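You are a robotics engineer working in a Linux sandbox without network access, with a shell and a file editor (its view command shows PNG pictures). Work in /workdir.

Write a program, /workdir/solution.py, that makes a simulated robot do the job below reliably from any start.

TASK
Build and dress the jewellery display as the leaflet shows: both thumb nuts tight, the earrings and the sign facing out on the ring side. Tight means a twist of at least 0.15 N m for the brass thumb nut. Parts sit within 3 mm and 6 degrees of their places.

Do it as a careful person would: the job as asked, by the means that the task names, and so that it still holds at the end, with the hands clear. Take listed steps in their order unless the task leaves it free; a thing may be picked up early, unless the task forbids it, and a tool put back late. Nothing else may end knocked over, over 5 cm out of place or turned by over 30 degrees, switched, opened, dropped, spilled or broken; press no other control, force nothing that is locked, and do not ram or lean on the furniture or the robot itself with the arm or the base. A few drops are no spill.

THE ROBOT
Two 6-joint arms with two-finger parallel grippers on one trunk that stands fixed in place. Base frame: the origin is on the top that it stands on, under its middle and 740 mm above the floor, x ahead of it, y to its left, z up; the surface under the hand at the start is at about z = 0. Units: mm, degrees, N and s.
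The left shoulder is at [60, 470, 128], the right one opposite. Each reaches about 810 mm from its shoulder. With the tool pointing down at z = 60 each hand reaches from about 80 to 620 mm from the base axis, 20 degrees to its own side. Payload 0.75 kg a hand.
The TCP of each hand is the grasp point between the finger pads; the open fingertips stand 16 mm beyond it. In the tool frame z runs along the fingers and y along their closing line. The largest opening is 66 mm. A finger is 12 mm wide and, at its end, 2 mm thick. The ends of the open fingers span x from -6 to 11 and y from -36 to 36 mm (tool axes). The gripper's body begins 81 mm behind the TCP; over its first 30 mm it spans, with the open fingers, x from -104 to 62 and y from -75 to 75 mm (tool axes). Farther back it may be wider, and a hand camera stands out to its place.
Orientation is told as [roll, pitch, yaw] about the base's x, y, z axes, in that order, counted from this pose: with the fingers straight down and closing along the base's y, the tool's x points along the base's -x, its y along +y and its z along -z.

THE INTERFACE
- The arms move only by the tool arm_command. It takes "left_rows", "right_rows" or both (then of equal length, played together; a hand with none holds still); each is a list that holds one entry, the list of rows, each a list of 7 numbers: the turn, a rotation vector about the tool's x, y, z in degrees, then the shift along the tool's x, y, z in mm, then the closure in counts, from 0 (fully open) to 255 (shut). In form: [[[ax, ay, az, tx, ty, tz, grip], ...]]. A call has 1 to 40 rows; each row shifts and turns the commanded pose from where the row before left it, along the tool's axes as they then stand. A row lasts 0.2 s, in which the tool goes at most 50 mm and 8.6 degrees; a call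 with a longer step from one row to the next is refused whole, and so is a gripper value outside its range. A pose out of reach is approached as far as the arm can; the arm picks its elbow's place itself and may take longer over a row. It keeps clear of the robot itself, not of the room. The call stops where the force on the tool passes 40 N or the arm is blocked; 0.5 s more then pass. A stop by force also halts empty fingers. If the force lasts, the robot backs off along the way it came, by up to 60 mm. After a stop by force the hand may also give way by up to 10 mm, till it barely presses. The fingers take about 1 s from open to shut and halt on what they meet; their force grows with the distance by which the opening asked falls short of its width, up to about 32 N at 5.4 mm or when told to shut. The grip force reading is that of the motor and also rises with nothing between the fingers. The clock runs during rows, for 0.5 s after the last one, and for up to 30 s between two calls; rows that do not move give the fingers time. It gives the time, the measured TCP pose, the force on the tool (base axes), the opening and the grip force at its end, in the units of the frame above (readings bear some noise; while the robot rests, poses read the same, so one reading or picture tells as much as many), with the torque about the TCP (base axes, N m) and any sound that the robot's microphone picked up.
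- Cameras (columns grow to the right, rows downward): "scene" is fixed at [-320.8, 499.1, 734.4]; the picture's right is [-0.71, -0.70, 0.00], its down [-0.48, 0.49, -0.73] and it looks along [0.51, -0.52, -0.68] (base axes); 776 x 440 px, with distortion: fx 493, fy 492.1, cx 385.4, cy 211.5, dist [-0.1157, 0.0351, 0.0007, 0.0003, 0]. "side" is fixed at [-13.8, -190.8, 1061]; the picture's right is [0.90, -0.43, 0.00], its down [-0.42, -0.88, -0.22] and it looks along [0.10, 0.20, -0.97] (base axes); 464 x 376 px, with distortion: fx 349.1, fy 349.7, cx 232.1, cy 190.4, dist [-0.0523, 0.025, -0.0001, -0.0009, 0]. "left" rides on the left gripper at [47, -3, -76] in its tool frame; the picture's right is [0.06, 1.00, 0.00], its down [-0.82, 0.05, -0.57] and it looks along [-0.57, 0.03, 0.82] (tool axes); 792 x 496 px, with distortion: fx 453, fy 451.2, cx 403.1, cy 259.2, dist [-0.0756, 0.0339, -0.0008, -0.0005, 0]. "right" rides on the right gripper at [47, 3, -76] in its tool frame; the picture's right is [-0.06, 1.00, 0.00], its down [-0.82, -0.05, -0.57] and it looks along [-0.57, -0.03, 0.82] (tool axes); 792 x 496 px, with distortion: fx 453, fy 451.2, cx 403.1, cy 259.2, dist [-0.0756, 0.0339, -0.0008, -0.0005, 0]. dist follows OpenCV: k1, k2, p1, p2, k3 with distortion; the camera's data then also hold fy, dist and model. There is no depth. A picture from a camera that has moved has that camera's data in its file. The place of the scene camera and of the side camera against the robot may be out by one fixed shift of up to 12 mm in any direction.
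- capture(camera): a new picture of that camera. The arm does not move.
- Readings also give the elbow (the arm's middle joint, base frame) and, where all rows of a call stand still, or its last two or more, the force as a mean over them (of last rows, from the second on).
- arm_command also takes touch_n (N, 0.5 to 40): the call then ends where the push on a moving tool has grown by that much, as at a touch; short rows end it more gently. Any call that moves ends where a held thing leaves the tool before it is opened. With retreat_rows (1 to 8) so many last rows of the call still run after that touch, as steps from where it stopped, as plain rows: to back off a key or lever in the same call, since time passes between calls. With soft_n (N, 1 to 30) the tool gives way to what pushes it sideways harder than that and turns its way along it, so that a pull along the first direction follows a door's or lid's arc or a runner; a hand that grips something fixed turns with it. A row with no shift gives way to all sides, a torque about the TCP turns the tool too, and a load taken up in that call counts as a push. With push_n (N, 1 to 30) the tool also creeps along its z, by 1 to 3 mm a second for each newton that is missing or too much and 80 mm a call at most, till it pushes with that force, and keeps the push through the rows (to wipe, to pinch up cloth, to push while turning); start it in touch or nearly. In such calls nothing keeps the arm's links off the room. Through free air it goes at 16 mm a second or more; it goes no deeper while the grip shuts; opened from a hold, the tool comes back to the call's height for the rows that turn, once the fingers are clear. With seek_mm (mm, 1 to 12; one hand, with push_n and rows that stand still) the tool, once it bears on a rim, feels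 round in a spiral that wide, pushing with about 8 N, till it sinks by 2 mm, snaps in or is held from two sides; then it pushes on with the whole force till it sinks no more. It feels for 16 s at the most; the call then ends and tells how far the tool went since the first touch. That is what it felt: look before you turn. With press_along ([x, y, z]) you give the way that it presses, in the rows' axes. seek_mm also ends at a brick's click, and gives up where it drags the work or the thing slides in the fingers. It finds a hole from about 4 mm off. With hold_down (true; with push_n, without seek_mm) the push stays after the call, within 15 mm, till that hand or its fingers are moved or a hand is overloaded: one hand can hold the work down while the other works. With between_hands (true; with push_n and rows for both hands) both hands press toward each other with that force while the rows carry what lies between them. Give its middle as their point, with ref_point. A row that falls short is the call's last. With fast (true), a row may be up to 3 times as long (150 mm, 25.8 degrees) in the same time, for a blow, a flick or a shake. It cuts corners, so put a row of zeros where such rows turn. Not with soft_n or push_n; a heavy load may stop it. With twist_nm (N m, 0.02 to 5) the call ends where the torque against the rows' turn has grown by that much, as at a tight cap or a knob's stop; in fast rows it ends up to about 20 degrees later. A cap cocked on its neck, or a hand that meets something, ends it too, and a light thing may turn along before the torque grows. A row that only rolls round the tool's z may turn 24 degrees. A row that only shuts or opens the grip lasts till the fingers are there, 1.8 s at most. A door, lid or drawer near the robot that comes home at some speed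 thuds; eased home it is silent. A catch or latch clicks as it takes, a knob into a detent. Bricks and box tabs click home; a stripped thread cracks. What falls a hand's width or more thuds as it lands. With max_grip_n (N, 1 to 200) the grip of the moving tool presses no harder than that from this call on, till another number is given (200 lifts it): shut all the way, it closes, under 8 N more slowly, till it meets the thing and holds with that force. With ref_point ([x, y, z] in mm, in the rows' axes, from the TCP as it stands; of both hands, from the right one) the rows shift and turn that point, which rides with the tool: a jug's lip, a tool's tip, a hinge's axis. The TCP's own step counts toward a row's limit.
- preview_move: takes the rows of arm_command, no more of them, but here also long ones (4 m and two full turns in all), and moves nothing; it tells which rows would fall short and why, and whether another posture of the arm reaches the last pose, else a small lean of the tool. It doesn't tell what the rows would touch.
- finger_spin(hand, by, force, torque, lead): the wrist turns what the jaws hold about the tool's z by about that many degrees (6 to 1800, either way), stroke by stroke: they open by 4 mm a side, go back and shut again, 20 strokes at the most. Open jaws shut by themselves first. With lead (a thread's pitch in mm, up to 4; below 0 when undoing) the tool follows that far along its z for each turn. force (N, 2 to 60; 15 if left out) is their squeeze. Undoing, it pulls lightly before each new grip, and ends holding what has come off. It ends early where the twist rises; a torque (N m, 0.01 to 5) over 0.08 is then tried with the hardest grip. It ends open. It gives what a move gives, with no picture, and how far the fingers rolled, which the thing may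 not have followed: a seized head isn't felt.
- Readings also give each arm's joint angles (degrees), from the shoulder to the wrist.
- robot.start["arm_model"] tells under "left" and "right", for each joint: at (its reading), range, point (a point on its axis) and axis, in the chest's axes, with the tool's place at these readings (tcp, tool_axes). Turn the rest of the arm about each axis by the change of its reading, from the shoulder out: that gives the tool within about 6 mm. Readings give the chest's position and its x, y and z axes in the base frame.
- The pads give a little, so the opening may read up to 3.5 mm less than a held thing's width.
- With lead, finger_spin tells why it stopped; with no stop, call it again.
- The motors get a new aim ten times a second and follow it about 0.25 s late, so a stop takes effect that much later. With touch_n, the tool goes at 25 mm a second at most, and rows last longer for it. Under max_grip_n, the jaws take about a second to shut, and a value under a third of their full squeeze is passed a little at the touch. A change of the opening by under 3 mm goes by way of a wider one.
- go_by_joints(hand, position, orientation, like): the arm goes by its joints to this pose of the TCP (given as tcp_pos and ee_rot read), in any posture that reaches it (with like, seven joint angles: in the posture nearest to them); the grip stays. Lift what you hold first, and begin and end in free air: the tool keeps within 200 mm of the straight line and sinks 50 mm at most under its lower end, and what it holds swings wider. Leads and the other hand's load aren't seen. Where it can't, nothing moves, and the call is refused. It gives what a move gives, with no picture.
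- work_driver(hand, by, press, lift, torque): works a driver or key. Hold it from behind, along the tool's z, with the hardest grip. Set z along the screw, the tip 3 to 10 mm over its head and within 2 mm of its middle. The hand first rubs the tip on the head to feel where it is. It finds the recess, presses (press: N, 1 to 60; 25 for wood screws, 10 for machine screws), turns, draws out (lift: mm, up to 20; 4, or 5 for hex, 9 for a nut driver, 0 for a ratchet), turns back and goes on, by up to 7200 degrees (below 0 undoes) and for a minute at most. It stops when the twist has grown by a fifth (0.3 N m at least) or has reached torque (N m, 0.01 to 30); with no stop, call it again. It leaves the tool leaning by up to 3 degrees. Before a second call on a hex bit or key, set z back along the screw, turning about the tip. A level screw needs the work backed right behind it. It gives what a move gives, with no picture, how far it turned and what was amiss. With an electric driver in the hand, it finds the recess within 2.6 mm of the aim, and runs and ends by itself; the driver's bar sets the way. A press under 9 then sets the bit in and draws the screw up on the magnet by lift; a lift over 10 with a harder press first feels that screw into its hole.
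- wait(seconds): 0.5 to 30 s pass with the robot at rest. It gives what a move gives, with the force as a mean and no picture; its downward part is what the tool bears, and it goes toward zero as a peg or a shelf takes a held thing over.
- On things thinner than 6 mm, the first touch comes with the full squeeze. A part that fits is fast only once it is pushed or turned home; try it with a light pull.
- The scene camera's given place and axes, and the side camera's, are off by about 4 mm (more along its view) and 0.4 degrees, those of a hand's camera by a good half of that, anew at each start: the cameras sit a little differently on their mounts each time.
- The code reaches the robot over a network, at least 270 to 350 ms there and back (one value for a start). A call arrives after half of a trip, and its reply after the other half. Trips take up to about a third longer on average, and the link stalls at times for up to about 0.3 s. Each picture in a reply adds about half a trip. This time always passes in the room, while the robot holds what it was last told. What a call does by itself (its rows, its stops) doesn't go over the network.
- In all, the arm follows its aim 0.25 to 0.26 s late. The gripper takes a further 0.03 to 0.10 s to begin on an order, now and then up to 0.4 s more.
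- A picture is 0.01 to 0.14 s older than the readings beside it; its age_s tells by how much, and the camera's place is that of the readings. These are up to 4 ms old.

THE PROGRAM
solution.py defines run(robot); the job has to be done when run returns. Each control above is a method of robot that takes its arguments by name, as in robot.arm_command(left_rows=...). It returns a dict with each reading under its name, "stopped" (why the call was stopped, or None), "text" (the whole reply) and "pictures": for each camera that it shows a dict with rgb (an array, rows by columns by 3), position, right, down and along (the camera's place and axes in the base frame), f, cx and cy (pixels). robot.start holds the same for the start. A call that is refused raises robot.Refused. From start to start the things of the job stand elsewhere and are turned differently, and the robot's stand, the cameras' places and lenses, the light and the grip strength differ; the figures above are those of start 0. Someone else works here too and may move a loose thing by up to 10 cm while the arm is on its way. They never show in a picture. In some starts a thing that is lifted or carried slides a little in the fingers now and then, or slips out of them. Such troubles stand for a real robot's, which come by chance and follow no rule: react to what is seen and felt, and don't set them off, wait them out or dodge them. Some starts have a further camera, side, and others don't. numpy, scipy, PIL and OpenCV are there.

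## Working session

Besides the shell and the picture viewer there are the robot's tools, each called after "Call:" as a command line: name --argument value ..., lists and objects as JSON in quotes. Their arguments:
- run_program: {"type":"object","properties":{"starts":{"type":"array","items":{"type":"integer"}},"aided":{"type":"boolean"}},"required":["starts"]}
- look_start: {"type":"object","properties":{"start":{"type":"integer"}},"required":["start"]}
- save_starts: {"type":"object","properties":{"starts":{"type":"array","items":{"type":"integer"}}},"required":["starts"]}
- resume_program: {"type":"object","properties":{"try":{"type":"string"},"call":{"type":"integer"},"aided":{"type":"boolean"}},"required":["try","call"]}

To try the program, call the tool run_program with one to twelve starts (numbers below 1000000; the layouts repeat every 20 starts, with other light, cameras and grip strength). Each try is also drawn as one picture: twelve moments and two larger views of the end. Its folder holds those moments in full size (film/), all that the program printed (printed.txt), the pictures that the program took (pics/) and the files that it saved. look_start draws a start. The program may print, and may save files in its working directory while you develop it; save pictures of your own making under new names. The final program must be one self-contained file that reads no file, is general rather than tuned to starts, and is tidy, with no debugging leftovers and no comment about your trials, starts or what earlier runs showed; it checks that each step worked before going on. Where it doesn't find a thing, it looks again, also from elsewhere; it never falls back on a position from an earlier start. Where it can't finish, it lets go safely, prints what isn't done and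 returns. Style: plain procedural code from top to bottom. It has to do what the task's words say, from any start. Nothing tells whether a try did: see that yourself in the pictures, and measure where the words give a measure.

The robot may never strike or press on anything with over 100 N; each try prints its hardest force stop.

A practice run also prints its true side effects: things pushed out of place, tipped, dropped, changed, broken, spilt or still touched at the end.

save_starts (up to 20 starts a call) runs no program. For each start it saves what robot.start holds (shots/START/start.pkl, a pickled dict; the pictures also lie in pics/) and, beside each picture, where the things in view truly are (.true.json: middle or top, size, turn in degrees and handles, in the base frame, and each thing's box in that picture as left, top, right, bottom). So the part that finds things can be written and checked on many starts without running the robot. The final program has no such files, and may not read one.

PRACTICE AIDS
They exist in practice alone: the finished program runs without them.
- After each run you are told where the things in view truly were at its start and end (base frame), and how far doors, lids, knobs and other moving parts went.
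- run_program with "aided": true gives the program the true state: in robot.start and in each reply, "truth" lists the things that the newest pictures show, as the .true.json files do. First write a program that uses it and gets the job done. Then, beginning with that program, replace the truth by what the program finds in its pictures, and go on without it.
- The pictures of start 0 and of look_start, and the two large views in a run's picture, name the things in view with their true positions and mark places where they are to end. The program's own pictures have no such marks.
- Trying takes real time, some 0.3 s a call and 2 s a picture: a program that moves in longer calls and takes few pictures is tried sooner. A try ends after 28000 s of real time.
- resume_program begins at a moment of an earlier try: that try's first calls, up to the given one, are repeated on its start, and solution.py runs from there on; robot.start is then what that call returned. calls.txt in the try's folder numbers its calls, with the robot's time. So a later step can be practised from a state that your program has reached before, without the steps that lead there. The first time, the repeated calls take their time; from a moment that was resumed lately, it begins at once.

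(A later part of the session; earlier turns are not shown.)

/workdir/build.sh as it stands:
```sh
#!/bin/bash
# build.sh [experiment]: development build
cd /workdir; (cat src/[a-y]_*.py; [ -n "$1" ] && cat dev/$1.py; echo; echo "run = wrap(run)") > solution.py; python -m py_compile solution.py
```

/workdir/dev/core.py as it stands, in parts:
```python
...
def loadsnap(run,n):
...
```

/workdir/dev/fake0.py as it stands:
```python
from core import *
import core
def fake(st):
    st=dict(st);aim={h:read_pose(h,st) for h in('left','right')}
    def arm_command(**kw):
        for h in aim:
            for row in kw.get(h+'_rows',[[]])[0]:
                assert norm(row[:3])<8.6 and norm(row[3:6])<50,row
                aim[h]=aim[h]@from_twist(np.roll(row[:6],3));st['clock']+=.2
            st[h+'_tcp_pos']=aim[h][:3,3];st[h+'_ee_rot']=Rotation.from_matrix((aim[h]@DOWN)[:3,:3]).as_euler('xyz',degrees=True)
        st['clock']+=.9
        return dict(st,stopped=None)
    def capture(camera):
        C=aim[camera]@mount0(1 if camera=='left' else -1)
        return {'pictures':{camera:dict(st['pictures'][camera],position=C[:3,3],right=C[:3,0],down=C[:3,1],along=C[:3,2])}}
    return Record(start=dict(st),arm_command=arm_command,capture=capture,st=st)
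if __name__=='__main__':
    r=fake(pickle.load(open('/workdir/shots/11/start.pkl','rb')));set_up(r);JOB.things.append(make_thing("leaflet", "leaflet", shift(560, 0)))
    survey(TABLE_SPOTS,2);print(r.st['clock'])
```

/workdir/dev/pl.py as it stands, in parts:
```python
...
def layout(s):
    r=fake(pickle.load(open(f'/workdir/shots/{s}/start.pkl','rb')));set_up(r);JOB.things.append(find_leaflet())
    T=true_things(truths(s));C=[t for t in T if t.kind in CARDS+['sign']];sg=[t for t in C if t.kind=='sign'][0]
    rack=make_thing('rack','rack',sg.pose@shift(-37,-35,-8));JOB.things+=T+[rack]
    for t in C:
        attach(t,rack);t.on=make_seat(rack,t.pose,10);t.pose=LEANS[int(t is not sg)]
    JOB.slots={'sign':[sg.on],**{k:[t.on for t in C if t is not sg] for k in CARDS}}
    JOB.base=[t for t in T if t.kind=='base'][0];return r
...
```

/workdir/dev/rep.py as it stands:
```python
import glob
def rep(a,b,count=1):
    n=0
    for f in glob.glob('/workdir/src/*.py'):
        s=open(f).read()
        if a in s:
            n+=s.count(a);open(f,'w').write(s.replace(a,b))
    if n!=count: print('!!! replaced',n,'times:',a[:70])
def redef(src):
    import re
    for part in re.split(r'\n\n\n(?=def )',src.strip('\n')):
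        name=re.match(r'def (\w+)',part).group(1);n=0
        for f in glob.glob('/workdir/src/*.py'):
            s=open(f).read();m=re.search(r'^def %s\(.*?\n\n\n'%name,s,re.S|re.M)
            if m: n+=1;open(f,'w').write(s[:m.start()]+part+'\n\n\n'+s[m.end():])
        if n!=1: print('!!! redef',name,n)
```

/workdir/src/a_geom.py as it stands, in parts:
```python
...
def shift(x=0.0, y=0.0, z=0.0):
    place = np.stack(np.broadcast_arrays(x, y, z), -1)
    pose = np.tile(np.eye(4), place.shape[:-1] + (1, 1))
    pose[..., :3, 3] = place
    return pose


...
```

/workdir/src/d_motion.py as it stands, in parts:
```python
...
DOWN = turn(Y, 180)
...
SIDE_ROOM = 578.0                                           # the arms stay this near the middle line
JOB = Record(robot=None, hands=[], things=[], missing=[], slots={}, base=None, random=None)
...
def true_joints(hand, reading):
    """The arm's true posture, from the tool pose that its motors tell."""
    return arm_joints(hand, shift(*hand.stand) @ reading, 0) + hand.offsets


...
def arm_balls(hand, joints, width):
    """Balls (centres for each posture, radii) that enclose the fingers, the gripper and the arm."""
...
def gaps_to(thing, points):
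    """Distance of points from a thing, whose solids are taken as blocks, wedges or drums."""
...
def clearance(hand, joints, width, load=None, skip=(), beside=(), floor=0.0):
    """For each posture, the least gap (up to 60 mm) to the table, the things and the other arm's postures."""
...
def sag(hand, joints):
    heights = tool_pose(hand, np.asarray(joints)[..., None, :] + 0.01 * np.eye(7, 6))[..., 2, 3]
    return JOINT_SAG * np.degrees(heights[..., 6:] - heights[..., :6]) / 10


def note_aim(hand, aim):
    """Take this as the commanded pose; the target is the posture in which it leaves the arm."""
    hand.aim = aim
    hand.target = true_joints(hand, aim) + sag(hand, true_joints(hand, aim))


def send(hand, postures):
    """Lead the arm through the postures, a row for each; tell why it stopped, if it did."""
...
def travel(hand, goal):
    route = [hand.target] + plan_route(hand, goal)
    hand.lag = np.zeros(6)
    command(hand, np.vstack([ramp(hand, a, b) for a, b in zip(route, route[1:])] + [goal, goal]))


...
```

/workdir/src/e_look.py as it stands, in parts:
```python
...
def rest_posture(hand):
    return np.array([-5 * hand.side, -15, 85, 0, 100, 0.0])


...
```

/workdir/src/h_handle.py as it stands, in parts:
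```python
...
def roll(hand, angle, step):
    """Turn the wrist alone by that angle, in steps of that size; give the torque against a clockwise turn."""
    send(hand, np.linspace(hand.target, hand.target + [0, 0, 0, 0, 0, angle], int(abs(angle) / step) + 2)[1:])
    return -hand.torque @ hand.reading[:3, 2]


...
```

```bash
cd /workdir; ls -la runs/016_start1 | head -20; for s in 1 3 5; do echo == $s; tail -n 8 runs/016_start$s/log.txt | cut -c1-250; cat runs/016_start$s/printed.txt | tail -n 5; done; ls -la solution.py src; df -h /workdir | tail -1; du -sh runs
```

```text
total 1928
drwxr-xr-x  4 agent agent    4096 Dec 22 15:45 .
drwxr-xr-x 33 agent agent    4096 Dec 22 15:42 ..
-rw-r--r--  1 agent agent    9040 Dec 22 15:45 D.pkl
-rw-r--r--  1 agent agent    2054 Jan  1  1970 calls.txt
drwxr-xr-x  2 agent agent    4096 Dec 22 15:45 film
-rw-r--r--  1 agent agent 1472563 Jan  1  1970 film.png
-rw-r--r--  1 agent agent     712 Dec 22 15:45 log.txt
drwxr-xr-x  2 agent agent    4096 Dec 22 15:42 pics
-rw-r--r--  1 agent agent       0 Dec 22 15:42 printed.txt
-rw-r--r--  1 agent agent  363905 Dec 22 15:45 replies.pkl
-rw-r--r--  1 agent agent   78295 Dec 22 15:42 solution.py
-rw-r--r--  1 agent agent   12533 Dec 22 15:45 trace.txt
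== 1
right_wrist_torque: [0.14, -0.03, -0.1]
right_width: 66.1
right_gripper_force: 0.0
right_joint angles: [39.0, 6.7, 0.0, 81.8, 0.0, 93.0, 39.1]
right_elbow: [133.9, -413.2, 417.4]
chest position: [-0.1, -0.1, 128.0]
chest axes: [[1.0, 0.0, 0.0], [0.0, 1.0, 0.0], [0.0, 0.0, 1.0]]
 306.5 c91 p0 END cpu 3.43
== 3
right_wrist_torque: [0.11, -0.01, -0.13]
right_width: 65.9
right_gripper_force: 0.1
right_joint angles: [47.8, 1.8, 0.0, 79.8, 0.1, 99.7, 48.0]
right_elbow: [105.1, -419.4, 423.3]
chest position: [0.1, 0.2, 128.0]
chest axes: [[1.0, 0.0, 0.0], [0.0, 1.0, 0.0], [0.0, 0.0, 1.0]]
 312.5 c91 p0 END cpu 3.26
== 5
right_wrist_torque: [0.11, -0.04, -0.07]
right_width: 66.2
right_gripper_force: 0.1
right_joint angles: [51.3, 17.9, 0.0, 67.2, 0.1, 96.5, 51.4]
right_elbow: [152.6, -356.4, 394.8]
chest position: [-0.1, 0.1, 127.9]
chest axes: [[1.0, 0.0, 0.0], [0.0, 1.0, 0.0], [0.0, 0.0, 1.0]]
 305.2 c92 p0 END cpu 3.32
-rw-r--r-- 1 agent agent 78395 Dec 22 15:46 solution.py

src:
total 104
drwxr-xr-x  2 agent agent  4096 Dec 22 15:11 .
drwxr-xr-x 10 agent agent  4096 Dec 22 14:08 ..
-rw-r--r--  1 agent agent  2556 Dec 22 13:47 a_geom.py
-rw-r--r--  1 agent agent  6590 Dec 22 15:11 b_model.py
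-rw-r--r--  1 agent agent 13483 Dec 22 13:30 c_vision.py
-rw-r--r--  1 agent agent 15826 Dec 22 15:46 d_motion.py
-rw-r--r--  1 agent agent 10992 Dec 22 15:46 e_look.py
-rw-r--r--  1 agent agent  5010 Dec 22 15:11 f_find.py
-rw-r--r--  1 agent agent  4419 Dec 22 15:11 g_grips.py
-rw-r--r--  1 agent agent 11490 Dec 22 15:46 h_handle.py
-rw-r--r--  1 agent agent  3656 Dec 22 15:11 i_job.py
-rw-r--r--  1 agent agent  4356 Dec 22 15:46 y_dev.py
/dev/vda        252G  2.6G   79G   4% /
900M	runs
```

```bash
cd /workdir/dev; python - <<'E'
from rep import *
redef('''
def note_aim(hand, aim):
    """Take this as the commanded pose; the target is the posture in which it leaves the arm."""
    hand.aim, hand.target = aim, true_joints(hand, aim)
    for _ in range(5):
        hand.target = true_joints(hand, aim) + sag(hand, hand.target)
''')
s=open('fake0.py').read()
s=s.replace("    return Record(start=dict(st),","""    def go_by_joints(hand,position,orientation):
        aim[hand]=shift(*position)@DOWN;return arm_command()
    return Record(go_by_joints=go_by_joints,start=dict(st),""").replace("assert norm(row[:3])<8.6 and norm(row[3:6])<50,row","assert norm(row[:3])<8.6 and norm(row[3:6])<50 or norm(row[:2]+row[3:6])==0 and abs(row[2])<24,row")
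open('fake0.py','w').write(s)
E
cat > t10.py <<'E'
from pl import *
r=layout(3);h=JOB.hands[0]
travel(h,np.array([-30,10,80,5,85,-150.]));roll(h,305,12);print(h.target);roll(h,-305,23);print(h.target)
for i in range(30): roll(h,3,2)
print(h.target)
E
python t10.py; cd ..; ./build.sh
```

```text
[-30.  10.  80.   5.  85. 155.]
[ -30.   10.   80.    5.   85. -150.]
[-30.  10.  80.   5.  85. -60.]
```

Call:
run_program --starts '[0,1,2,3,4,5,6,7,10,14]' --aided true

```text
start 0: the program ran to its end; ended at 348 s after 122 calls; force stops 0; side effects: show cone is still touched; picture: runs/017_start0/film.png
truly, at the start (base frame, mm): display base middle [301.0, 7.0, 13.0], turned -87.0 degrees; square post middle [340.0, 192.0, 60.0], turned -112.0 degrees; square post middle [401.0, -83.0, 60.0], turned -86.0 degrees; slotted shelf middle [195.0, 10.0, 8.0], turned -90.0 degrees; ring cone middle [67.0, 201.0, 27.0], turned 112.0 degrees; jade ring middle [331.0, 302.0, 5.0], turned 113.0 degrees; ring cone middle [452.0, 305.0, 27.0], turned -19.0 degrees; amber ring middle [110.0, 149.0, 5.0], turned -56.0 degrees; ring cone middle [277.0, 214.0, 27.0], turned -17.0 degrees; amethyst ring middle [126.0, 332.0, 5.0], turned 100.0 degrees; turquoise earring card middle [172.0, -377.0, 41.0], turned -89.0 degrees; carnelian earring card middle [241.0, -291.0, 41.0], turned -89.0 degrees; lapis earring card middle [171.0, -292.0, 41.0], turned -89.0 degrees; small sign middle [241.0, -376.0, 31.0], turned -89.0 degrees; brass thumb nut middle [95.0, -6.0, 8.0], turned 79.0 degrees; brass thumb nut middle [17.0, -293.0, 8.0], turned -147.0 degrees
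truly, at the end (base frame, mm): display base middle [301.0, 7.0, 13.0], turned -87.0 degrees; square post middle [340.0, 192.0, 60.0], turned -112.0 degrees; square post middle [401.0, -83.0, 60.0], turned -86.0 degrees; slotted shelf middle [195.0, 10.0, 8.0], turned -90.0 degrees; ring cone middle [67.0, 201.0, 27.0], turned 112.0 degrees; jade ring middle [331.0, 302.0, 5.0], turned 113.0 degrees; ring cone middle [453.0, 304.0, 54.0], turned -20.0 degrees; amber ring middle [110.0, 149.0, 5.0], turned -56.0 degrees; ring cone middle [277.0, 214.0, 27.0], turned -17.0 degrees; amethyst ring middle [126.0, 332.0, 5.0], turned 100.0 degrees; turquoise earring card middle [172.0, -377.0, 41.0], turned -89.0 degrees; carnelian earring card middle [241.0, -291.0, 41.0], turned -89.0 degrees; lapis earring card middle [171.0, -292.0, 41.0], turned -89.0 degrees; small sign middle [241.0, -376.0, 31.0], turned -89.0 degrees; brass thumb nut middle [95.0, -6.0, 8.0], turned 79.0 degrees; brass thumb nut middle [17.0, -293.0, 8.0], turned -147.0 degrees
Trying again: no clear way for the right arm
                   ~~~~~~~~~~^^^^^^^^^^^^
  File "solution.py", line 698, in plan_route
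    raise Trouble("no clear way for the %s arm" % hand.name)
<run_path>.Trouble: no clear way for the right arm

start 1: the program ran to its end; ended at 367 s after 143 calls; force stops 0; side effects: none; picture: runs/017_start1/film.png
truly, at the start (base frame, mm): display base middle [407.0, 16.0, 13.0], turned -89.0 degrees; square post middle [433.0, 180.0, 60.0], turned -89.0 degrees; square post middle [419.0, -199.0, 60.0], turned -58.0 degrees; slotted shelf middle [127.0, -95.0, 8.0], turned 73.0 degrees; ring cone middle [246.0, 87.0, 27.0], turned 142.0 degrees; jade ring middle [516.0, 60.0, 5.0], turned 12.0 degrees; ring cone middle [189.0, 143.0, 27.0], turned -51.0 degrees; amber ring middle [230.0, 341.0, 5.0], turned -128.0 degrees; ring cone middle [324.0, 260.0, 27.0], turned 157.0 degrees; amethyst ring middle [461.0, 396.0, 5.0], turned -109.0 degrees; turquoise earring card middle [388.0, -405.0, 41.0], turned -64.0 degrees; carnelian earring card middle [413.0, -298.0, 41.0], turned -64.0 degrees; lapis earring card middle [350.0, -329.0, 41.0], turned -64.0 degrees; small sign middle [450.0, -374.0, 31.0], turned -64.0 degrees; brass thumb nut middle [286.0, 151.0, 8.0], turned 141.0 degrees; brass thumb nut middle [524.0, -246.0, 8.0], turned -99.0 degrees
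truly, at the end (base frame, mm): display base middle [407.0, 16.0, 13.0], turned -89.0 degrees; square post middle [433.0, 180.0, 60.0], turned -89.0 degrees; square post middle [419.0, -199.0, 60.0], turned -58.0 degrees; slotted shelf middle [127.0, -95.0, 8.0], turned 73.0 degrees; ring cone middle [246.0, 87.0, 27.0], turned 142.0 degrees; jade ring middle [516.0, 60.0, 5.0], turned 12.0 degrees; ring cone middle [189.0, 143.0, 27.0], turned -51.0 degrees; amber ring middle [230.0, 341.0, 5.0], turned -128.0 degrees; ring cone middle [324.0, 260.0, 27.0], turned 157.0 degrees; amethyst ring middle [461.0, 396.0, 5.0], turned -109.0 degrees; turquoise earring card middle [388.0, -405.0, 41.0], turned -64.0 degrees; carnelian earring card middle [413.0, -298.0, 41.0], turned -64.0 degrees; lapis earring card middle [350.0, -329.0, 41.0], turned -64.0 degrees; small sign middle [450.0, -374.0, 31.0], turned -64.0 degrees; brass thumb nut middle [286.0, 151.0, 8.0], turned 141.0 degrees; brass thumb nut middle [524.0, -246.0, 8.0], turned -99.0 degrees
n run
    pictures = take_stock()
  File "solution.py", line 1075, in take_stock
    raise Trouble("not found: " + ", ".join(thing.kind for thing in JOB.missing))
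<run_path>.Trouble: not found: amber

start 2: the program ran to its end; ended at 2094 s after 1029 calls; force stops 0; side effects: show card turquoise is still touched; picture: runs/017_start2/film.png
truly, at the start (base frame, mm): display base middle [288.0, 8.0, 13.0], turned -97.0 degrees; square post middle [304.0, 198.0, 60.0], turned -66.0 degrees; square post middle [381.0, -205.0, 60.0], turned -63.0 degrees; slotted shelf middle [118.0, -117.0, 8.0], turned -94.0 degrees; ring cone middle [120.0, 112.0, 27.0], turned 107.0 degrees; jade ring middle [246.0, 336.0, 5.0], turned -72.0 degrees; ring cone middle [88.0, 284.0, 27.0], turned -144.0 degrees; amber ring middle [181.0, 286.0, 5.0], turned -160.0 degrees; ring cone middle [407.0, 302.0, 27.0], turned -35.0 degrees; amethyst ring middle [405.0, -54.0, 5.0], turned -132.0 degrees; turquoise earring card middle [228.0, -273.0, 41.0], turned -107.0 degrees; carnelian earring card middle [320.0, -213.0, 41.0], turned -107.0 degrees; lapis earring card middle [253.0, -192.0, 41.0], turned -107.0 degrees; small sign middle [294.0, -294.0, 31.0], turned -107.0 degrees; brass thumb nut middle [253.0, 216.0, 8.0], turned -70.0 degrees; brass thumb nut middle [204.0, -387.0, 8.0], turned -93.0 degrees
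truly, at the end (base frame, mm): display base middle [288.0, 8.0, 13.0], turned -97.0 degrees; square post middle [338.0, 115.0, 70.0], turned -99.0 degrees; square post middle [310.0, -107.0, 70.0], turned 81.0 degrees; slotted shelf middle [325.0, 4.0, 113.0], turned -97.0 degrees; ring cone middle [267.0, 111.0, 46.0], turned 76.0 degrees; jade ring middle [268.0, 111.0, 36.0], turned -149.0 degrees; ring cone middle [254.0, 3.0, 46.0], turned 152.0 degrees; amber ring middle [262.0, 57.0, 36.0], turned -80.0 degrees; ring cone middle [261.0, 57.0, 46.0], turned 21.0 degrees; amethyst ring middle [253.0, 2.0, 36.0], turned 128.0 degrees; turquoise earring card middle [245.0, -238.0, 68.0], turned -110.0 degrees; carnelian earring card middle [341.0, -189.0, 41.0], turned -109.0 degrees; lapis earring card middle [275.0, -165.0, 41.0], turned -109.0 degrees; small sign middle [244.0, -69.0, 39.0], turned -97.0 degrees; brass thumb nut middle [338.0, 115.0, 129.0], turned 90.0 degrees; brass thumb nut middle [310.0, -107.0, 129.0], turned -65.0 degrees
Trying again: the jade isn't where it was expected
Trying again: the turquoise doesn't go into its place
Trying again: the turquoise doesn't go into its place
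~~~~~~~~^^^^^^^^^^^^^^^^^^
  File "solution.py", line 1316, in press_home
    raise Trouble("the %s doesn't go into its place" % part.kind)
<run_path>.Trouble: the turquoise doesn't go into its place

start 3: the program ran to its end; ended at 168 s after 62 calls; force stops 0; side effects: none; picture: runs/017_start3/film.png
truly, at the start (base frame, mm): display base middle [344.0, -38.0, 13.0], turned -103.0 degrees; square post middle [439.0, 205.0, 60.0], turned -96.0 degrees; square post middle [417.0, -220.0, 60.0], turned -125.0 degrees; slotted shelf middle [155.0, -96.0, 8.0], turned -82.0 degrees; ring cone middle [407.0, 140.0, 27.0], turned 95.0 degrees; jade ring middle [300.0, 189.0, 5.0], turned -92.0 degrees; ring cone middle [487.0, 22.0, 27.0], turned -35.0 degrees; amber ring middle [273.0, 398.0, 5.0], turned 19.0 degrees; ring cone middle [290.0, 325.0, 27.0], turned -7.0 degrees; amethyst ring middle [493.0, 139.0, 5.0], turned 27.0 degrees; turquoise earring card middle [304.0, -372.0, 41.0], turned -90.0 degrees; carnelian earring card middle [374.0, -287.0, 41.0], turned -90.0 degrees; lapis earring card middle [304.0, -287.0, 41.0], turned -90.0 degrees; small sign middle [373.0, -372.0, 31.0], turned -90.0 degrees; brass thumb nut middle [321.0, 271.0, 8.0], turned 131.0 degrees; brass thumb nut middle [468.0, -294.0, 8.0], turned -27.0 degrees
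truly, at the end (base frame, mm): display base middle [344.0, -38.0, 13.0], turned -103.0 degrees; square post middle [439.0, 205.0, 60.0], turned -96.0 degrees; square post middle [417.0, -220.0, 60.0], turned -125.0 degrees; slotted shelf middle [155.0, -96.0, 8.0], turned -82.0 degrees; ring cone middle [407.0, 140.0, 27.0], turned 95.0 degrees; jade ring middle [300.0, 189.0, 5.0], turned -92.0 degrees; ring cone middle [487.0, 22.0, 27.0], turned -35.0 degrees; amber ring middle [273.0, 398.0, 5.0], turned 19.0 degrees; ring cone middle [290.0, 325.0, 27.0], turned -7.0 degrees; amethyst ring middle [493.0, 139.0, 5.0], turned 27.0 degrees; turquoise earring card middle [304.0, -372.0, 41.0], turned -90.0 degrees; carnelian earring card middle [374.0, -287.0, 41.0], turned -90.0 degrees; lapis earring card middle [304.0, -287.0, 41.0], turned -90.0 degrees; small sign middle [373.0, -372.0, 31.0], turned -90.0 degrees; brass thumb nut middle [321.0, 271.0, 8.0], turned 131.0 degrees; brass thumb nut middle [468.0, -294.0, 8.0], turned -27.0 degrees
                   ~~~~~~~~~~^^^^^^^^^^^^
  File "solution.py", line 698, in plan_route
    raise Trouble("no clear way for the %s arm" % hand.name)
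<run_path>.Trouble: no clear way for the right arm

start 4: the program ran to its end; ended at 2652 s after 1367 calls; force stops 0; side effects: none; picture: runs/017_start4/film.png
truly, at the start (base frame, mm): display base middle [387.0, -59.0, 13.0], turned -90.0 degrees; square post middle [499.0, 187.0, 60.0], turned -94.0 degrees; square post middle [390.0, -288.0, 60.0], turned -104.0 degrees; slotted shelf middle [220.0, -98.0, 8.0], turned 90.0 degrees; ring cone middle [486.0, 64.0, 27.0], turned -112.0 degrees; jade ring middle [213.0, 86.0, 5.0], turned 18.0 degrees; ring cone middle [368.0, 374.0, 27.0], turned -165.0 degrees; amber ring middle [132.0, 268.0, 5.0], turned 20.0 degrees; ring cone middle [147.0, -6.0, 27.0], turned 30.0 degrees; amethyst ring middle [433.0, 191.0, 5.0], turned -79.0 degrees; turquoise earring card middle [241.0, -374.0, 41.0], turned -105.0 degrees; carnelian earring card middle [331.0, -309.0, 41.0], turned -105.0 degrees; lapis earring card middle [263.0, -291.0, 41.0], turned -105.0 degrees; small sign middle [308.0, -391.0, 31.0], turned -105.0 degrees; brass thumb nut middle [429.0, 137.0, 8.0], turned 9.0 degrees; brass thumb nut middle [286.0, -144.0, 8.0], turned 128.0 degrees
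truly, at the end (base frame, mm): display base middle [387.0, -57.0, 13.0], turned -89.0 degrees; square post middle [421.0, 59.0, 70.0], turned -179.0 degrees; square post middle [427.0, -225.0, 24.0], turned -177.0 degrees; slotted shelf middle [422.0, -42.0, 86.0], turned -89.0 degrees; ring cone middle [353.0, -68.0, 46.0], turned 155.0 degrees; jade ring middle [351.0, 41.0, 36.0], turned 167.0 degrees; ring cone middle [351.0, 42.0, 46.0], turned -72.0 degrees; amber ring middle [351.0, -12.0, 36.0], turned 169.0 degrees; ring cone middle [352.0, -13.0, 46.0], turned 8.0 degrees; amethyst ring middle [352.0, -67.0, 36.0], turned -110.0 degrees; turquoise earring card middle [241.0, -373.0, 41.0], turned -105.0 degrees; carnelian earring card middle [331.0, -310.0, 41.0], turned -105.0 degrees; lapis earring card middle [263.0, -291.0, 41.0], turned -105.0 degrees; small sign middle [355.0, -141.0, 39.0], turned -89.0 degrees; brass thumb nut middle [429.0, 137.0, 8.0], turned 9.0 degrees; brass thumb nut middle [286.0, -144.0, 8.0], turned 128.0 degrees
Trying again: the cone doesn't go into its place
Trying again: the cone doesn't go into its place
Trying again: the cone doesn't go into its place
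Trying again: the shelf doesn't go into its place
Trying again: the shelf isn't where it was expected
Trying again: the shelf isn't where it was expected
   ~~~~~~~^^^^^^^^^^^^^^^^^^
  File "solution.py", line 1206, in confirm
    raise Trouble("the %s isn't where it was expected" % thing.kind)
<run_path>.Trouble: the shelf isn't where it was expected

start 5: the program ran to its end; ended at 2173 s after 1100 calls; force stops 0; side effects: none; picture: runs/017_start5/film.png
truly, at the start (base frame, mm): display base middle [380.0, 30.0, 13.0], turned -97.0 degrees; square post middle [446.0, 247.0, 60.0], turned -120.0 degrees; square post middle [418.0, -159.0, 60.0], turned -94.0 degrees; slotted shelf middle [240.0, 20.0, 8.0], turned -86.0 degrees; ring cone middle [175.0, 229.0, 27.0], turned -163.0 degrees; jade ring middle [375.0, 229.0, 5.0], turned -46.0 degrees; ring cone middle [442.0, 325.0, 27.0], turned -27.0 degrees; amber ring middle [288.0, 323.0, 5.0], turned 14.0 degrees; ring cone middle [253.0, 192.0, 27.0], turned -8.0 degrees; amethyst ring middle [265.0, 243.0, 5.0], turned 121.0 degrees; turquoise earring card middle [299.0, -377.0, 41.0], turned -85.0 degrees; carnelian earring card middle [362.0, -287.0, 41.0], turned -85.0 degrees; lapis earring card middle [292.0, -293.0, 41.0], turned -85.0 degrees; small sign middle [368.0, -371.0, 31.0], turned -85.0 degrees; brass thumb nut middle [150.0, 25.0, 8.0], turned -126.0 degrees; brass thumb nut middle [550.0, -249.0, 8.0], turned -108.0 degrees
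truly, at the end (base frame, mm): display base middle [380.0, 30.0, 13.0], turned -97.0 degrees; square post middle [429.0, 137.0, 70.0], turned -99.0 degrees; square post middle [401.0, -86.0, 70.0], turned -99.0 degrees; slotted shelf middle [416.0, 26.0, 113.0], turned -97.0 degrees; ring cone middle [352.0, 78.0, 46.0], turned 160.0 degrees; jade ring middle [360.0, 134.0, 36.0], turned -22.0 degrees; ring cone middle [345.0, 24.0, 46.0], turned 4.0 degrees; amber ring middle [352.0, 78.0, 36.0], turned 68.0 degrees; ring cone middle [359.0, 133.0, 46.0], turned -103.0 degrees; amethyst ring middle [346.0, 24.0, 36.0], turned -50.0 degrees; turquoise earring card middle [417.0, 82.0, 144.0], turned -97.0 degrees; carnelian earring card middle [411.0, 27.0, 144.0], turned -97.0 degrees; lapis earring card middle [406.0, -30.0, 144.0], turned -97.0 degrees; small sign middle [336.0, -47.0, 39.0], turned -97.0 degrees; brass thumb nut middle [429.0, 137.0, 129.0], turned -106.0 degrees; brass thumb nut middle [401.0, -86.0, 129.0], turned -104.0 degrees
Trying again: the turquoise isn't where it was expected
Trying again: the turquoise doesn't go into its place

start 6: the program ran to its end; ended at 1279 s after 586 calls; force stops 0; side effects: show shelf is still touched; picture: runs/017_start6/film.png
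truly, at the start (base frame, mm): display base middle [415.0, 10.0, 13.0], turned -90.0 degrees; square post middle [423.0, 235.0, 60.0], turned -99.0 degrees; square post middle [458.0, -241.0, 60.0], turned -64.0 degrees; slotted shelf middle [268.0, -32.0, 8.0], turned 92.0 degrees; ring cone middle [129.0, 220.0, 27.0], turned 116.0 degrees; jade ring middle [291.0, 145.0, 5.0], turned 113.0 degrees; ring cone middle [494.0, 315.0, 27.0], turned -100.0 degrees; amber ring middle [475.0, 240.0, 5.0], turned 6.0 degrees; ring cone middle [341.0, 187.0, 27.0], turned 179.0 degrees; amethyst ring middle [308.0, 232.0, 5.0], turned 120.0 degrees; turquoise earring card middle [261.0, -302.0, 41.0], turned -92.0 degrees; carnelian earring card middle [335.0, -221.0, 41.0], turned -92.0 degrees; lapis earring card middle [265.0, -218.0, 41.0], turned -92.0 degrees; small sign middle [330.0, -305.0, 31.0], turned -92.0 degrees; brass thumb nut middle [317.0, 303.0, 8.0], turned -96.0 degrees; brass thumb nut middle [404.0, -307.0, 8.0], turned 101.0 degrees
truly, at the end (base frame, mm): display base middle [418.0, 10.0, 24.0], turned -90.0 degrees; square post middle [471.0, 123.0, 71.0], turned -90.0 degrees; square post middle [468.0, -102.0, 72.0], turned -90.0 degrees; slotted shelf middle [483.0, 12.0, 115.0], turned 89.0 degrees; ring cone middle [392.0, 54.0, 63.0], turned -139.0 degrees; jade ring middle [390.0, 109.0, 52.0], turned 162.0 degrees; ring cone middle [392.0, 0.0, 63.0], turned 152.0 degrees; amber ring middle [391.0, 54.0, 52.0], turned 54.0 degrees; ring cone middle [392.0, 109.0, 63.0], turned 87.0 degrees; amethyst ring middle [391.0, 0.0, 52.0], turned -43.0 degrees; turquoise earring card middle [260.0, -303.0, 41.0], turned -93.0 degrees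; carnelian earring card middle [334.0, -221.0, 41.0], turned -93.0 degrees; lapis earring card middle [264.0, -218.0, 41.0], turned -93.0 degrees; small sign middle [391.0, -73.0, 56.0], turned -90.0 degrees; brass thumb nut middle [490.0, 124.0, 128.0], turned 61.0 degrees; brass thumb nut middle [486.0, -101.0, 135.0], turned -19.0 degrees

    ~~~~~~~^^^^^^^^^^^^^^^^^^
  File "solution.py", line 1206, in confirm
    raise Trouble("the %s isn't where it was expected" % thing.kind)
<run_path>.Trouble: the nut isn't where it was expected

start 7: the program ran to its end; ended at 733 s after 337 calls; force stops 0; side effects: show nut is still touched; picture: runs/017_start7/film.png
truly, at the start (base frame, mm): display base middle [392.0, 23.0, 13.0], turned -95.0 degrees; square post middle [392.0, 261.0, 60.0], turned -84.0 degrees; square post middle [449.0, -217.0, 60.0], turned -70.0 degrees; slotted shelf middle [186.0, 69.0, 8.0], turned -104.0 degrees; ring cone middle [279.0, 452.0, 27.0], turned -156.0 degrees; jade ring middle [333.0, 232.0, 5.0], turned 0.0 degrees; ring cone middle [288.0, 190.0, 27.0], turned -92.0 degrees; amber ring middle [61.0, 185.0, 5.0], turned 53.0 degrees; ring cone middle [227.0, 273.0, 27.0], turned -96.0 degrees; amethyst ring middle [136.0, 259.0, 5.0], turned 42.0 degrees; turquoise earring card middle [257.0, -333.0, 41.0], turned -88.0 degrees; carnelian earring card middle [323.0, -246.0, 41.0], turned -88.0 degrees; lapis earring card middle [253.0, -249.0, 41.0], turned -88.0 degrees; small sign middle [326.0, -331.0, 31.0], turned -88.0 degrees; brass thumb nut middle [400.0, 198.0, 8.0], turned -121.0 degrees; brass thumb nut middle [387.0, -268.0, 8.0], turned 74.0 degrees
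truly, at the end (base frame, mm): display base middle [392.0, 23.0, 13.0], turned -95.0 degrees; square post middle [449.0, -217.0, 60.0], turned -70.0 degrees; slotted shelf middle [186.0, 69.0, 8.0], turned -104.0 degrees; ring cone middle [357.0, 15.0, 46.0], turned -122.0 degrees; jade ring middle [366.0, 126.0, 36.0], turned 11.0 degrees; ring cone middle [366.0, 125.0, 46.0], turned 100.0 degrees; amber ring middle [363.0, 70.0, 36.0], turned -71.0 degrees; ring cone middle [362.0, 70.0, 46.0], turned -147.0 degrees; amethyst ring middle [358.0, 16.0, 36.0], turned -156.0 degrees; turquoise earring card middle [256.0, -334.0, 41.0], turned -88.0 degrees; carnelian earring card middle [323.0, -246.0, 41.0], turned -88.0 degrees; lapis earring card middle [253.0, -249.0, 41.0], turned -88.0 degrees; small sign middle [351.0, -56.0, 39.0], turned -95.0 degrees; brass thumb nut middle [98.0, 74.0, 35.0], turned -38.0 degrees; brass thumb nut middle [387.0, -268.0, 8.0], turned 74.0 degrees; card stock block middle [289.0, -295.0, 9.0], turned -88.0 degrees
                   ~~~~~~~~~~^^^^^^^^^^^^
  File "solution.py", line 698, in plan_route
    raise Trouble("no clear way for the %s arm" % hand.name)
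<run_path>.Trouble: no clear way for the right arm

start 10: the program ran to its end; ended at 395 s after 146 calls; force stops 0; side effects: none; picture: runs/017_start10/film.png
truly, at the start (base frame, mm): display base middle [439.0, -47.0, 13.0], turned -93.0 degrees; square post middle [447.0, 184.0, 60.0], turned -77.0 degrees; square post middle [363.0, -223.0, 60.0], turned -54.0 degrees; slotted shelf middle [160.0, -140.0, 8.0], turned -109.0 degrees; ring cone middle [210.0, 195.0, 27.0], turned -133.0 degrees; jade ring middle [261.0, 163.0, 5.0], turned -54.0 degrees; ring cone middle [341.0, 256.0, 27.0], turned 3.0 degrees; amber ring middle [395.0, 203.0, 5.0], turned 31.0 degrees; ring cone middle [334.0, 106.0, 27.0], turned -107.0 degrees; amethyst ring middle [218.0, 84.0, 5.0], turned -179.0 degrees; turquoise earring card middle [319.0, -455.0, 41.0], turned -76.0 degrees; carnelian earring card middle [366.0, -355.0, 41.0], turned -76.0 degrees; lapis earring card middle [298.0, -373.0, 41.0], turned -76.0 degrees; small sign middle [387.0, -438.0, 31.0], turned -76.0 degrees; brass thumb nut middle [438.0, 331.0, 8.0], turned 153.0 degrees; brass thumb nut middle [300.0, -248.0, 8.0], turned -87.0 degrees
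truly, at the end (base frame, mm): display base middle [439.0, -47.0, 13.0], turned -93.0 degrees; square post middle [447.0, 184.0, 60.0], turned -77.0 degrees; square post middle [363.0, -223.0, 60.0], turned -54.0 degrees; slotted shelf middle [160.0, -140.0, 8.0], turned -109.0 degrees; ring cone middle [210.0, 195.0, 27.0], turned -133.0 degrees; jade ring middle [261.0, 163.0, 5.0], turned -54.0 degrees; ring cone middle [341.0, 256.0, 27.0], turned 3.0 degrees; ring cone middle [334.0, 106.0, 27.0], turned -107.0 degrees; amethyst ring middle [218.0, 84.0, 5.0], turned -179.0 degrees; turquoise earring card middle [319.0, -455.0, 41.0], turned -76.0 degrees; carnelian earring card middle [366.0, -355.0, 41.0], turned -76.0 degrees; lapis earring card middle [298.0, -373.0, 41.0], turned -76.0 degrees; small sign middle [387.0, -438.0, 31.0], turned -76.0 degrees; brass thumb nut middle [438.0, 331.0, 8.0], turned 153.0 degrees; brass thumb nut middle [300.0, -248.0, 8.0], turned -87.0 degrees; card stock block middle [343.0, -410.0, 9.0], turned -76.0 degrees
 in run
    pictures = take_stock()
  File "solution.py", line 1075, in take_stock
    raise Trouble("not found: " + ", ".join(thing.kind for thing in JOB.missing))
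<run_path>.Trouble: not found: nut

start 14: the program ran to its end; ended at 560 s after 237 calls; force stops 0; side effects: none; picture: runs/017_start14/film.png
truly, at the start (base frame, mm): display base middle [294.0, 54.0, 13.0], turned -91.0 degrees; square post middle [349.0, 258.0, 60.0], turned -57.0 degrees; square post middle [393.0, -206.0, 60.0], turned -96.0 degrees; slotted shelf middle [190.0, -15.0, 8.0], turned -91.0 degrees; ring cone middle [85.0, -41.0, 27.0], turned -5.0 degrees; jade ring middle [273.0, 343.0, 5.0], turned -57.0 degrees; ring cone middle [178.0, 154.0, 27.0], turned 92.0 degrees; amber ring middle [428.0, 284.0, 5.0], turned 124.0 degrees; ring cone middle [203.0, 378.0, 27.0], turned -69.0 degrees; amethyst ring middle [103.0, 284.0, 5.0], turned -37.0 degrees; turquoise earring card middle [191.0, -365.0, 41.0], turned -61.0 degrees; carnelian earring card middle [212.0, -257.0, 41.0], turned -61.0 degrees; lapis earring card middle [151.0, -290.0, 41.0], turned -61.0 degrees; small sign middle [252.0, -332.0, 31.0], turned -61.0 degrees; brass thumb nut middle [202.0, 285.0, 8.0], turned -65.0 degrees; brass thumb nut middle [494.0, -272.0, 8.0], turned 35.0 degrees
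truly, at the end (base frame, mm): display base middle [294.0, 54.0, 13.0], turned -91.0 degrees; square post middle [349.0, 258.0, 60.0], turned -57.0 degrees; square post middle [393.0, -206.0, 60.0], turned -96.0 degrees; slotted shelf middle [190.0, -15.0, 8.0], turned -91.0 degrees; ring cone middle [260.0, 45.0, 46.0], turned -74.0 degrees; jade ring middle [261.0, 154.0, 36.0], turned -138.0 degrees; ring cone middle [261.0, 154.0, 46.0], turned 70.0 degrees; amber ring middle [260.0, 99.0, 36.0], turned -43.0 degrees; ring cone middle [261.0, 99.0, 46.0], turned -171.0 degrees; amethyst ring middle [103.0, 284.0, 5.0], turned -37.0 degrees; turquoise earring card middle [191.0, -365.0, 41.0], turned -61.0 degrees; lapis earring card middle [151.0, -290.0, 41.0], turned -61.0 degrees; brass thumb nut middle [202.0, 285.0, 8.0], turned -65.0 degrees; leaflet middle [539.0, 10.0, 133.0], turned -90.0 degrees; card stock block middle [204.0, -315.0, 9.0], turned -61.0 degrees
Trying again: no clear way for the right arm
                   ~~~~~~~~~~^^^^^^^^^^^^
  File "solution.py", line 698, in plan_route
    raise Trouble("no clear way for the %s arm" % hand.name)
<run_path>.Trouble: no clear way for the right arm
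```

```bash
cd /workdir; for s in 0 3 7 14; do echo == $s; grep -v "SNAP.*measure" runs/017_start$s/log.txt | grep -v '^    ' | tail -n 22 | cut -c1-200 | grep -v settle; done; grep MOVED runs/017_*/log.txt | cut -c1-120 | head -30
```

```text
== 0
  File "solution.py", line 1344, in move_part
  File "solution.py", line 1327, in set_in
  File "solution.py", line 1267, in bring_watcher
  File "solution.py", line 703, in travel
  File "solution.py", line 698, in plan_route
<run_path>.Trouble: no clear way for the right arm

During handling of the above exception, another exception occurred:

Traceback (most recent call last):
  File "solution.py", line 1581, in run
  File "solution.py", line 1494, in run
  File "solution.py", line 1466, in install
  File "solution.py", line 1439, in recover
  File "solution.py", line 1327, in set_in
  File "solution.py", line 1267, in bring_watcher
  File "solution.py", line 703, in travel
  File "solution.py", line 698, in plan_route
<run_path>.Trouble: no clear way for the right arm

 348.3 c122 p53 SNAP 7 crash
 348.3 c122 p53 END cpu 72.27
== 3
 108.7 c36 p15 sight right 0.78 0.84 [-0.51 -0.5  -0.41  0.56  0.44 -0.29]
 108.7 c36 p15 adjust [ 347.49  -40.24 -103.54   -1.07    0.21   -0.18    2.18   -2.1     0.81   -0.21   -0.49   -0.06   -0.04    0.16    0.03   -0.03   -0.02   -0.02    0.57   -0.13   -0.21   -2.55  
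 112.3 c38 p16 sight right 0.71 0.72 [ 0.77 -0.58 -0.13  2.17 -0.18  0.08]
 112.3 c38 p16 spot [176.56 115.96] [ 346.  -40.    0.   -0.   -0. -104.]
 112.3 c38 p16 sight right 0.71 0.72 [-0.03 -0.06 -0.06  0.01 -0.08  0.09]
 115.7 c40 p17 sight right 0.95 0.81 [-0.02  0.16  0.17  0.16 -0.29  0.1 ]
 115.7 c40 p17 adjust [ 347.44  -40.28 -103.55   -1.07    0.21   -0.18    2.18   -2.1     0.81   -0.24   -0.51   -0.06   -0.04    0.16    0.03   -0.03   -0.02   -0.02    0.51   -0.17   -0.19   -2.54  
 115.7 c40 p17 adjust [ 347.45  -40.83 -103.56   -1.09    0.21   -0.18    2.18   -2.1     0.81   -0.06   -0.96   -0.09   -0.04    0.16    0.02   -0.03   -0.02   -0.02    0.27   -0.19   -0.18   -2.55  
 115.7 c40 p17 survey 18 [808  16]
 164.1 c60 p26 NOTE arm_command right right hand out of reach, approached as far as the arm can: row 5 (row 5: the arm can't take that pose from this posture; short by 14.0 mm and 2.0 degrees)
 167.1 c62 p27 Traceback (most recent call last):
  File "solution.py", line 1581, in run
  File "solution.py", line 1492, in run
  File "solution.py", line 1060, in take_stock
  File "solution.py", line 959, in survey
  File "solution.py", line 823, in stand_back
  File "solution.py", line 703, in travel
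  File "solution.py", line 698, in plan_route
<run_path>.Trouble: no clear way for the right arm

 167.1 c62 p27 SNAP 1 crash
 167.1 c62 p27 END cpu 12.45
== 7
 717.0 c330 p118 measure [-0.23 -0.    0.85] | nut 0.61/1.00
 717.0 c330 p118 at grip [ 0.14 -2.21  0.36  0.16  0.5   0.12]
 722.4 c333 p119 measure [-0.18  0.01  0.91] | nut 0.58/1.00
 722.4 c333 p119 at grip [-0.4   0.67  0.36  0.36 -0.04 -2.25]
 724.4 c334 p119 gripped nut 7 23.90 33.10
 727.5 c336 p119 lifted 23.90
 732.8 c337 p119 watcher 45 95.83
 732.8 c337 p119 Traceback (most recent call last):
  File "solution.py", line 1581, in run
  File "solution.py", line 1499, in run
  File "solution.py", line 1481, in fetch_out
  File "solution.py", line 1344, in move_part
  File "solution.py", line 1327, in set_in
  File "solution.py", line 1267, in bring_watcher
  File "solution.py", line 703, in travel
  File "solution.py", line 698, in plan_route
<run_path>.Trouble: no clear way for the right arm

 732.8 c337 p119 SNAP 62 crash
 732.8 c337 p119 END cpu 95.06
== 14
  File "solution.py", line 1456, in install
  File "solution.py", line 1343, in move_part
  File "solution.py", line 1226, in pick_up
  File "solution.py", line 823, in stand_back
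  File "solution.py", line 703, in travel
  File "solution.py", line 698, in plan_route
<run_path>.Trouble: no clear way for the right arm

During handling of the above exception, another exception occurred:

Traceback (most recent call last):
  File "solution.py", line 1581, in run
  File "solution.py", line 1495, in run
  File "solution.py", line 1466, in install
  File "solution.py", line 1441, in recover
  File "solution.py", line 823, in stand_back
  File "solution.py", line 703, in travel
  File "solution.py", line 698, in plan_route
<run_path>.Trouble: no clear way for the right arm

 559.2 c237 p90 SNAP 42 crash
 559.2 c237 p90 END cpu 88.98
runs/017_start2/log.txt: 422.7 c173 p68 MOVED jade ring [300. 332.   5.] -86.00 0
runs/017_start2/log.txt: 422.7 c174 p69 MOVED jade ring [327. 330.   5.] -86.00 0
runs/017_start2/log.txt:1986.1 c952 p309 MOVED carnelian earring card [ 328. -204.   41.] -109.00 6
runs/017_start2/log.txt:1986.1 c952 p309 MOVED lapis earring card [ 262. -181.   41.] -109.00 7
runs/017_start2/log.txt:2001.4 c964 p315 MOVED carnelian earring card [ 334. -197.   41.] -109.00 7
runs/017_start2/log.txt:2001.4 c964 p315 MOVED lapis earring card [ 268. -174.   41.] -109.00 7
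runs/017_start4/log.txt:2395.1 c1247 p473 MOVED square post [ 424. -162.   86.] -178.00 4
runs/017_start4/log.txt:2398.7 c1250 p475 MOVED square post [ 427. -225.   24.] -177.00 111
runs/017_start5/log.txt: 625.9 c278 p103 MOVED turquoise earring card [ 291. -378.   41.] -85.00 7
runs/017_start5/log.txt: 625.9 c278 p103 MOVED carnelian earring card [ 353. -287.   41.] -85.00 7
runs/017_start5/log.txt: 625.9 c278 p103 MOVED lapis earring card [ 284. -293.   41.] -85.00 7
runs/017_start6/log.txt:1278.0 c585 p180 MOVED display base [418.  10.  24.] -90.00 12
runs/017_start6/log.txt:1278.0 c585 p180 MOVED square post [471. 123.  71.] -90.00 18
runs/017_start6/log.txt:1278.0 c585 p180 MOVED square post [ 468. -102.   72.] -90.00 15
runs/017_start6/log.txt:1278.0 c585 p180 MOVED slotted shelf [483.  12. 115.] 89.00 18
runs/017_start6/log.txt:1278.0 c585 p180 MOVED ring cone [392.  54.  63.] -139.00 12
runs/017_start6/log.txt:1278.0 c585 p180 MOVED jade ring [390. 109.  53.] 162.00 12
runs/017_start6/log.txt:1278.0 c585 p180 MOVED ring cone [392.   0.  63.] 152.00 12
runs/017_start6/log.txt:1278.0 c585 p180 MOVED amber ring [391.  54.  52.] 55.00 12
runs/017_start6/log.txt:1278.0 c585 p180 MOVED ring cone [392. 109.  63.] 87.00 12
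runs/017_start6/log.txt:1278.0 c585 p180 MOVED amethyst ring [391.   0.  52.] -43.00 12
runs/017_start6/log.txt:1278.0 c585 p180 MOVED small sign [391. -73.  56.] -90.00 13
runs/017_start6/log.txt:1278.0 c585 p180 MOVED brass thumb nut [ 486. -101.  135.] -19.00 16
```

```bash
cd /workdir/dev; grep -h NOTE ../runs/017_*/log.txt | cut -c1-220 | head -20; grep -c NOTE ../runs/017_*/log.txt; cat > t11.py <<'E'
from core import *
for run,n in (('017_start0',7),('017_start3',1),('017_start7',62),('017_start14',42)):
    loadsnap(run,n);h=JOB.hands[1]
    print(run,h.joints,h.target,h.pose[:3,3],'left',JOB.hands[0].joints)
    c,r=arm_balls(h,h.joints,h.width);print(' side',(SIDE_ROOM-abs(c[:,1])-r).min(),np.argmin(SIDE_ROOM-abs(c[:,1])-r),'clear',clearance(h,h.joints,h.width),clearance(h,rest_posture(h),h.width))
    print([(t.kind,round((gaps_to(t,c)-r).min())) for t in JOB.things if (gaps_to(t,c)-r).min()<60])
E
python t11.py
```

```text
 315.8 c110 p50 NOTE arm_command right right hand out of reach, approached as far as the arm can: row 12 (row 12: the arm can't take that pose from this posture; short by 26.0 mm and 4.0 degrees)
 164.1 c60 p26 NOTE arm_command right right hand out of reach, approached as far as the arm can: row 5 (row 5: the arm can't take that pose from this posture; short by 14.0 mm and 2.0 degrees)
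../runs/017_start0/log.txt:1
../runs/017_start1/log.txt:0
../runs/017_start10/log.txt:0
../runs/017_start14/log.txt:0
../runs/017_start2/log.txt:0
../runs/017_start3/log.txt:1
../runs/017_start4/log.txt:0
../runs/017_start5/log.txt:0
../runs/017_start6/log.txt:0
../runs/017_start7/log.txt:0
017_start0 [121.98 -38.55  66.81 -78.02 130.29  74.22] [  5. -15.  85.   0. 100.  -0.] [ 203.19 -417.92  535.18] left [-23.11  19.02  96.53  -0.08  63.65 120.99]
 side -95.57747875369807 0 clear [-95.58] [48.05]
[]
017_start3 [ 164.45  -28.45   47.23 -121.31  133.01   60.01] [  5. -15.  85.   0. 100.   0.] [ 199.14 -379.19  599.57] left [-42.03   4.57  75.5  -14.21 116.15 -32.02]
 side 24.69527884672692 0 clear [24.7] [48.05]
[]
017_start7 [  5.53 -14.81  84.64  -0.13 100.04   0.22] [  5. -15.  85.   0. 100.  -0.] [ 356.22 -441.79  340.07] left [-77.73  18.34 102.28 -12.93  62.88 -67.39]
 side 50.45254710494737 95 clear [50.45] [48.05]
[]
017_start14 [ 88.43  -0.29 111.28 -38.22  38.06  71.06] [ 88.67   0.19 111.65 -38.27  37.9   71.12] [147.83 -22.43 173.56] left [-64.16  19.87  85.69   2.    79.48  25.87]
 side 61.472946962428466 0 clear [20.32] [48.05]
[('pole', 20)]
```

```bash
cd /workdir/dev; grep -E '^(59|60|61|62) ' ../runs/017_start3/trace.txt | cut -c1-330; cat > t11.py <<'E'
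from core import *
loadsnap('017_start14',42);h=JOB.hands[1]
P=np.linspace(h.joints,rest_posture(h),20)
print(clearance(h,P,h.width),clearance(h,P,h.width,beside=[JOB.hands[0].joints]),JOB.hands[0].pose[:3,3],sep='\n')
E
python t11.py; ls ../runs/017_start14/film
```

```text
59 162.1 arm_command {'right_rows': 22} [[29.4, -304.1, 615.1], [76.1, -34.1, -37.0], [1.8, 1.3, -9.4], [0.22, -0.01, 0.04], 65.9, 0.1] []
60 164.1 arm_command {'right_rows': 21} [[197.5, -378.7, 596.5], [44.8, -40.0, -24.1], [-0.4, -0.5, -9.1], [0.13, 0.01, 0.0], 65.9, 0.1] ["right hand out of reach, approached as far as the arm can: row 5 (row 5: the arm can't take that pose from this posture; short by 14.0 mm and 2.0 degrees)"]
61 167.1 arm_command {'left_rows': 10} [[265.2, 227.7, 292.1], [-4.6, 23.5, -14.6], [-6.3, 6.7, -6.8], [-0.06, -0.14, -0.06], 66.0, 0.0] []
62 167.1 capture {'camera': 'left'}  
[20.32 53.67 53.52 49.77 46.25 43.03 40.19 37.77 35.83 34.43 33.61 33.4  33.83 34.95 36.75 39.26 42.46 46.37 50.97 48.05]
[ 18.72   5.87  -2.57 -27.45 -23.48  -1.33  22.8   37.77  35.83  34.43  33.61  33.4   33.83  34.95  36.75  39.26  42.46  46.37  50.97  48.05]
[253.96  86.89 110.89]
00_0s.png
01_28s.png
02_55s.png
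03_85s.png
04_116s.png
05_138s.png
06_182s.png
07_244s.png
08_303s.png
09_384s.png
10_451s.png
11_560s.png
```

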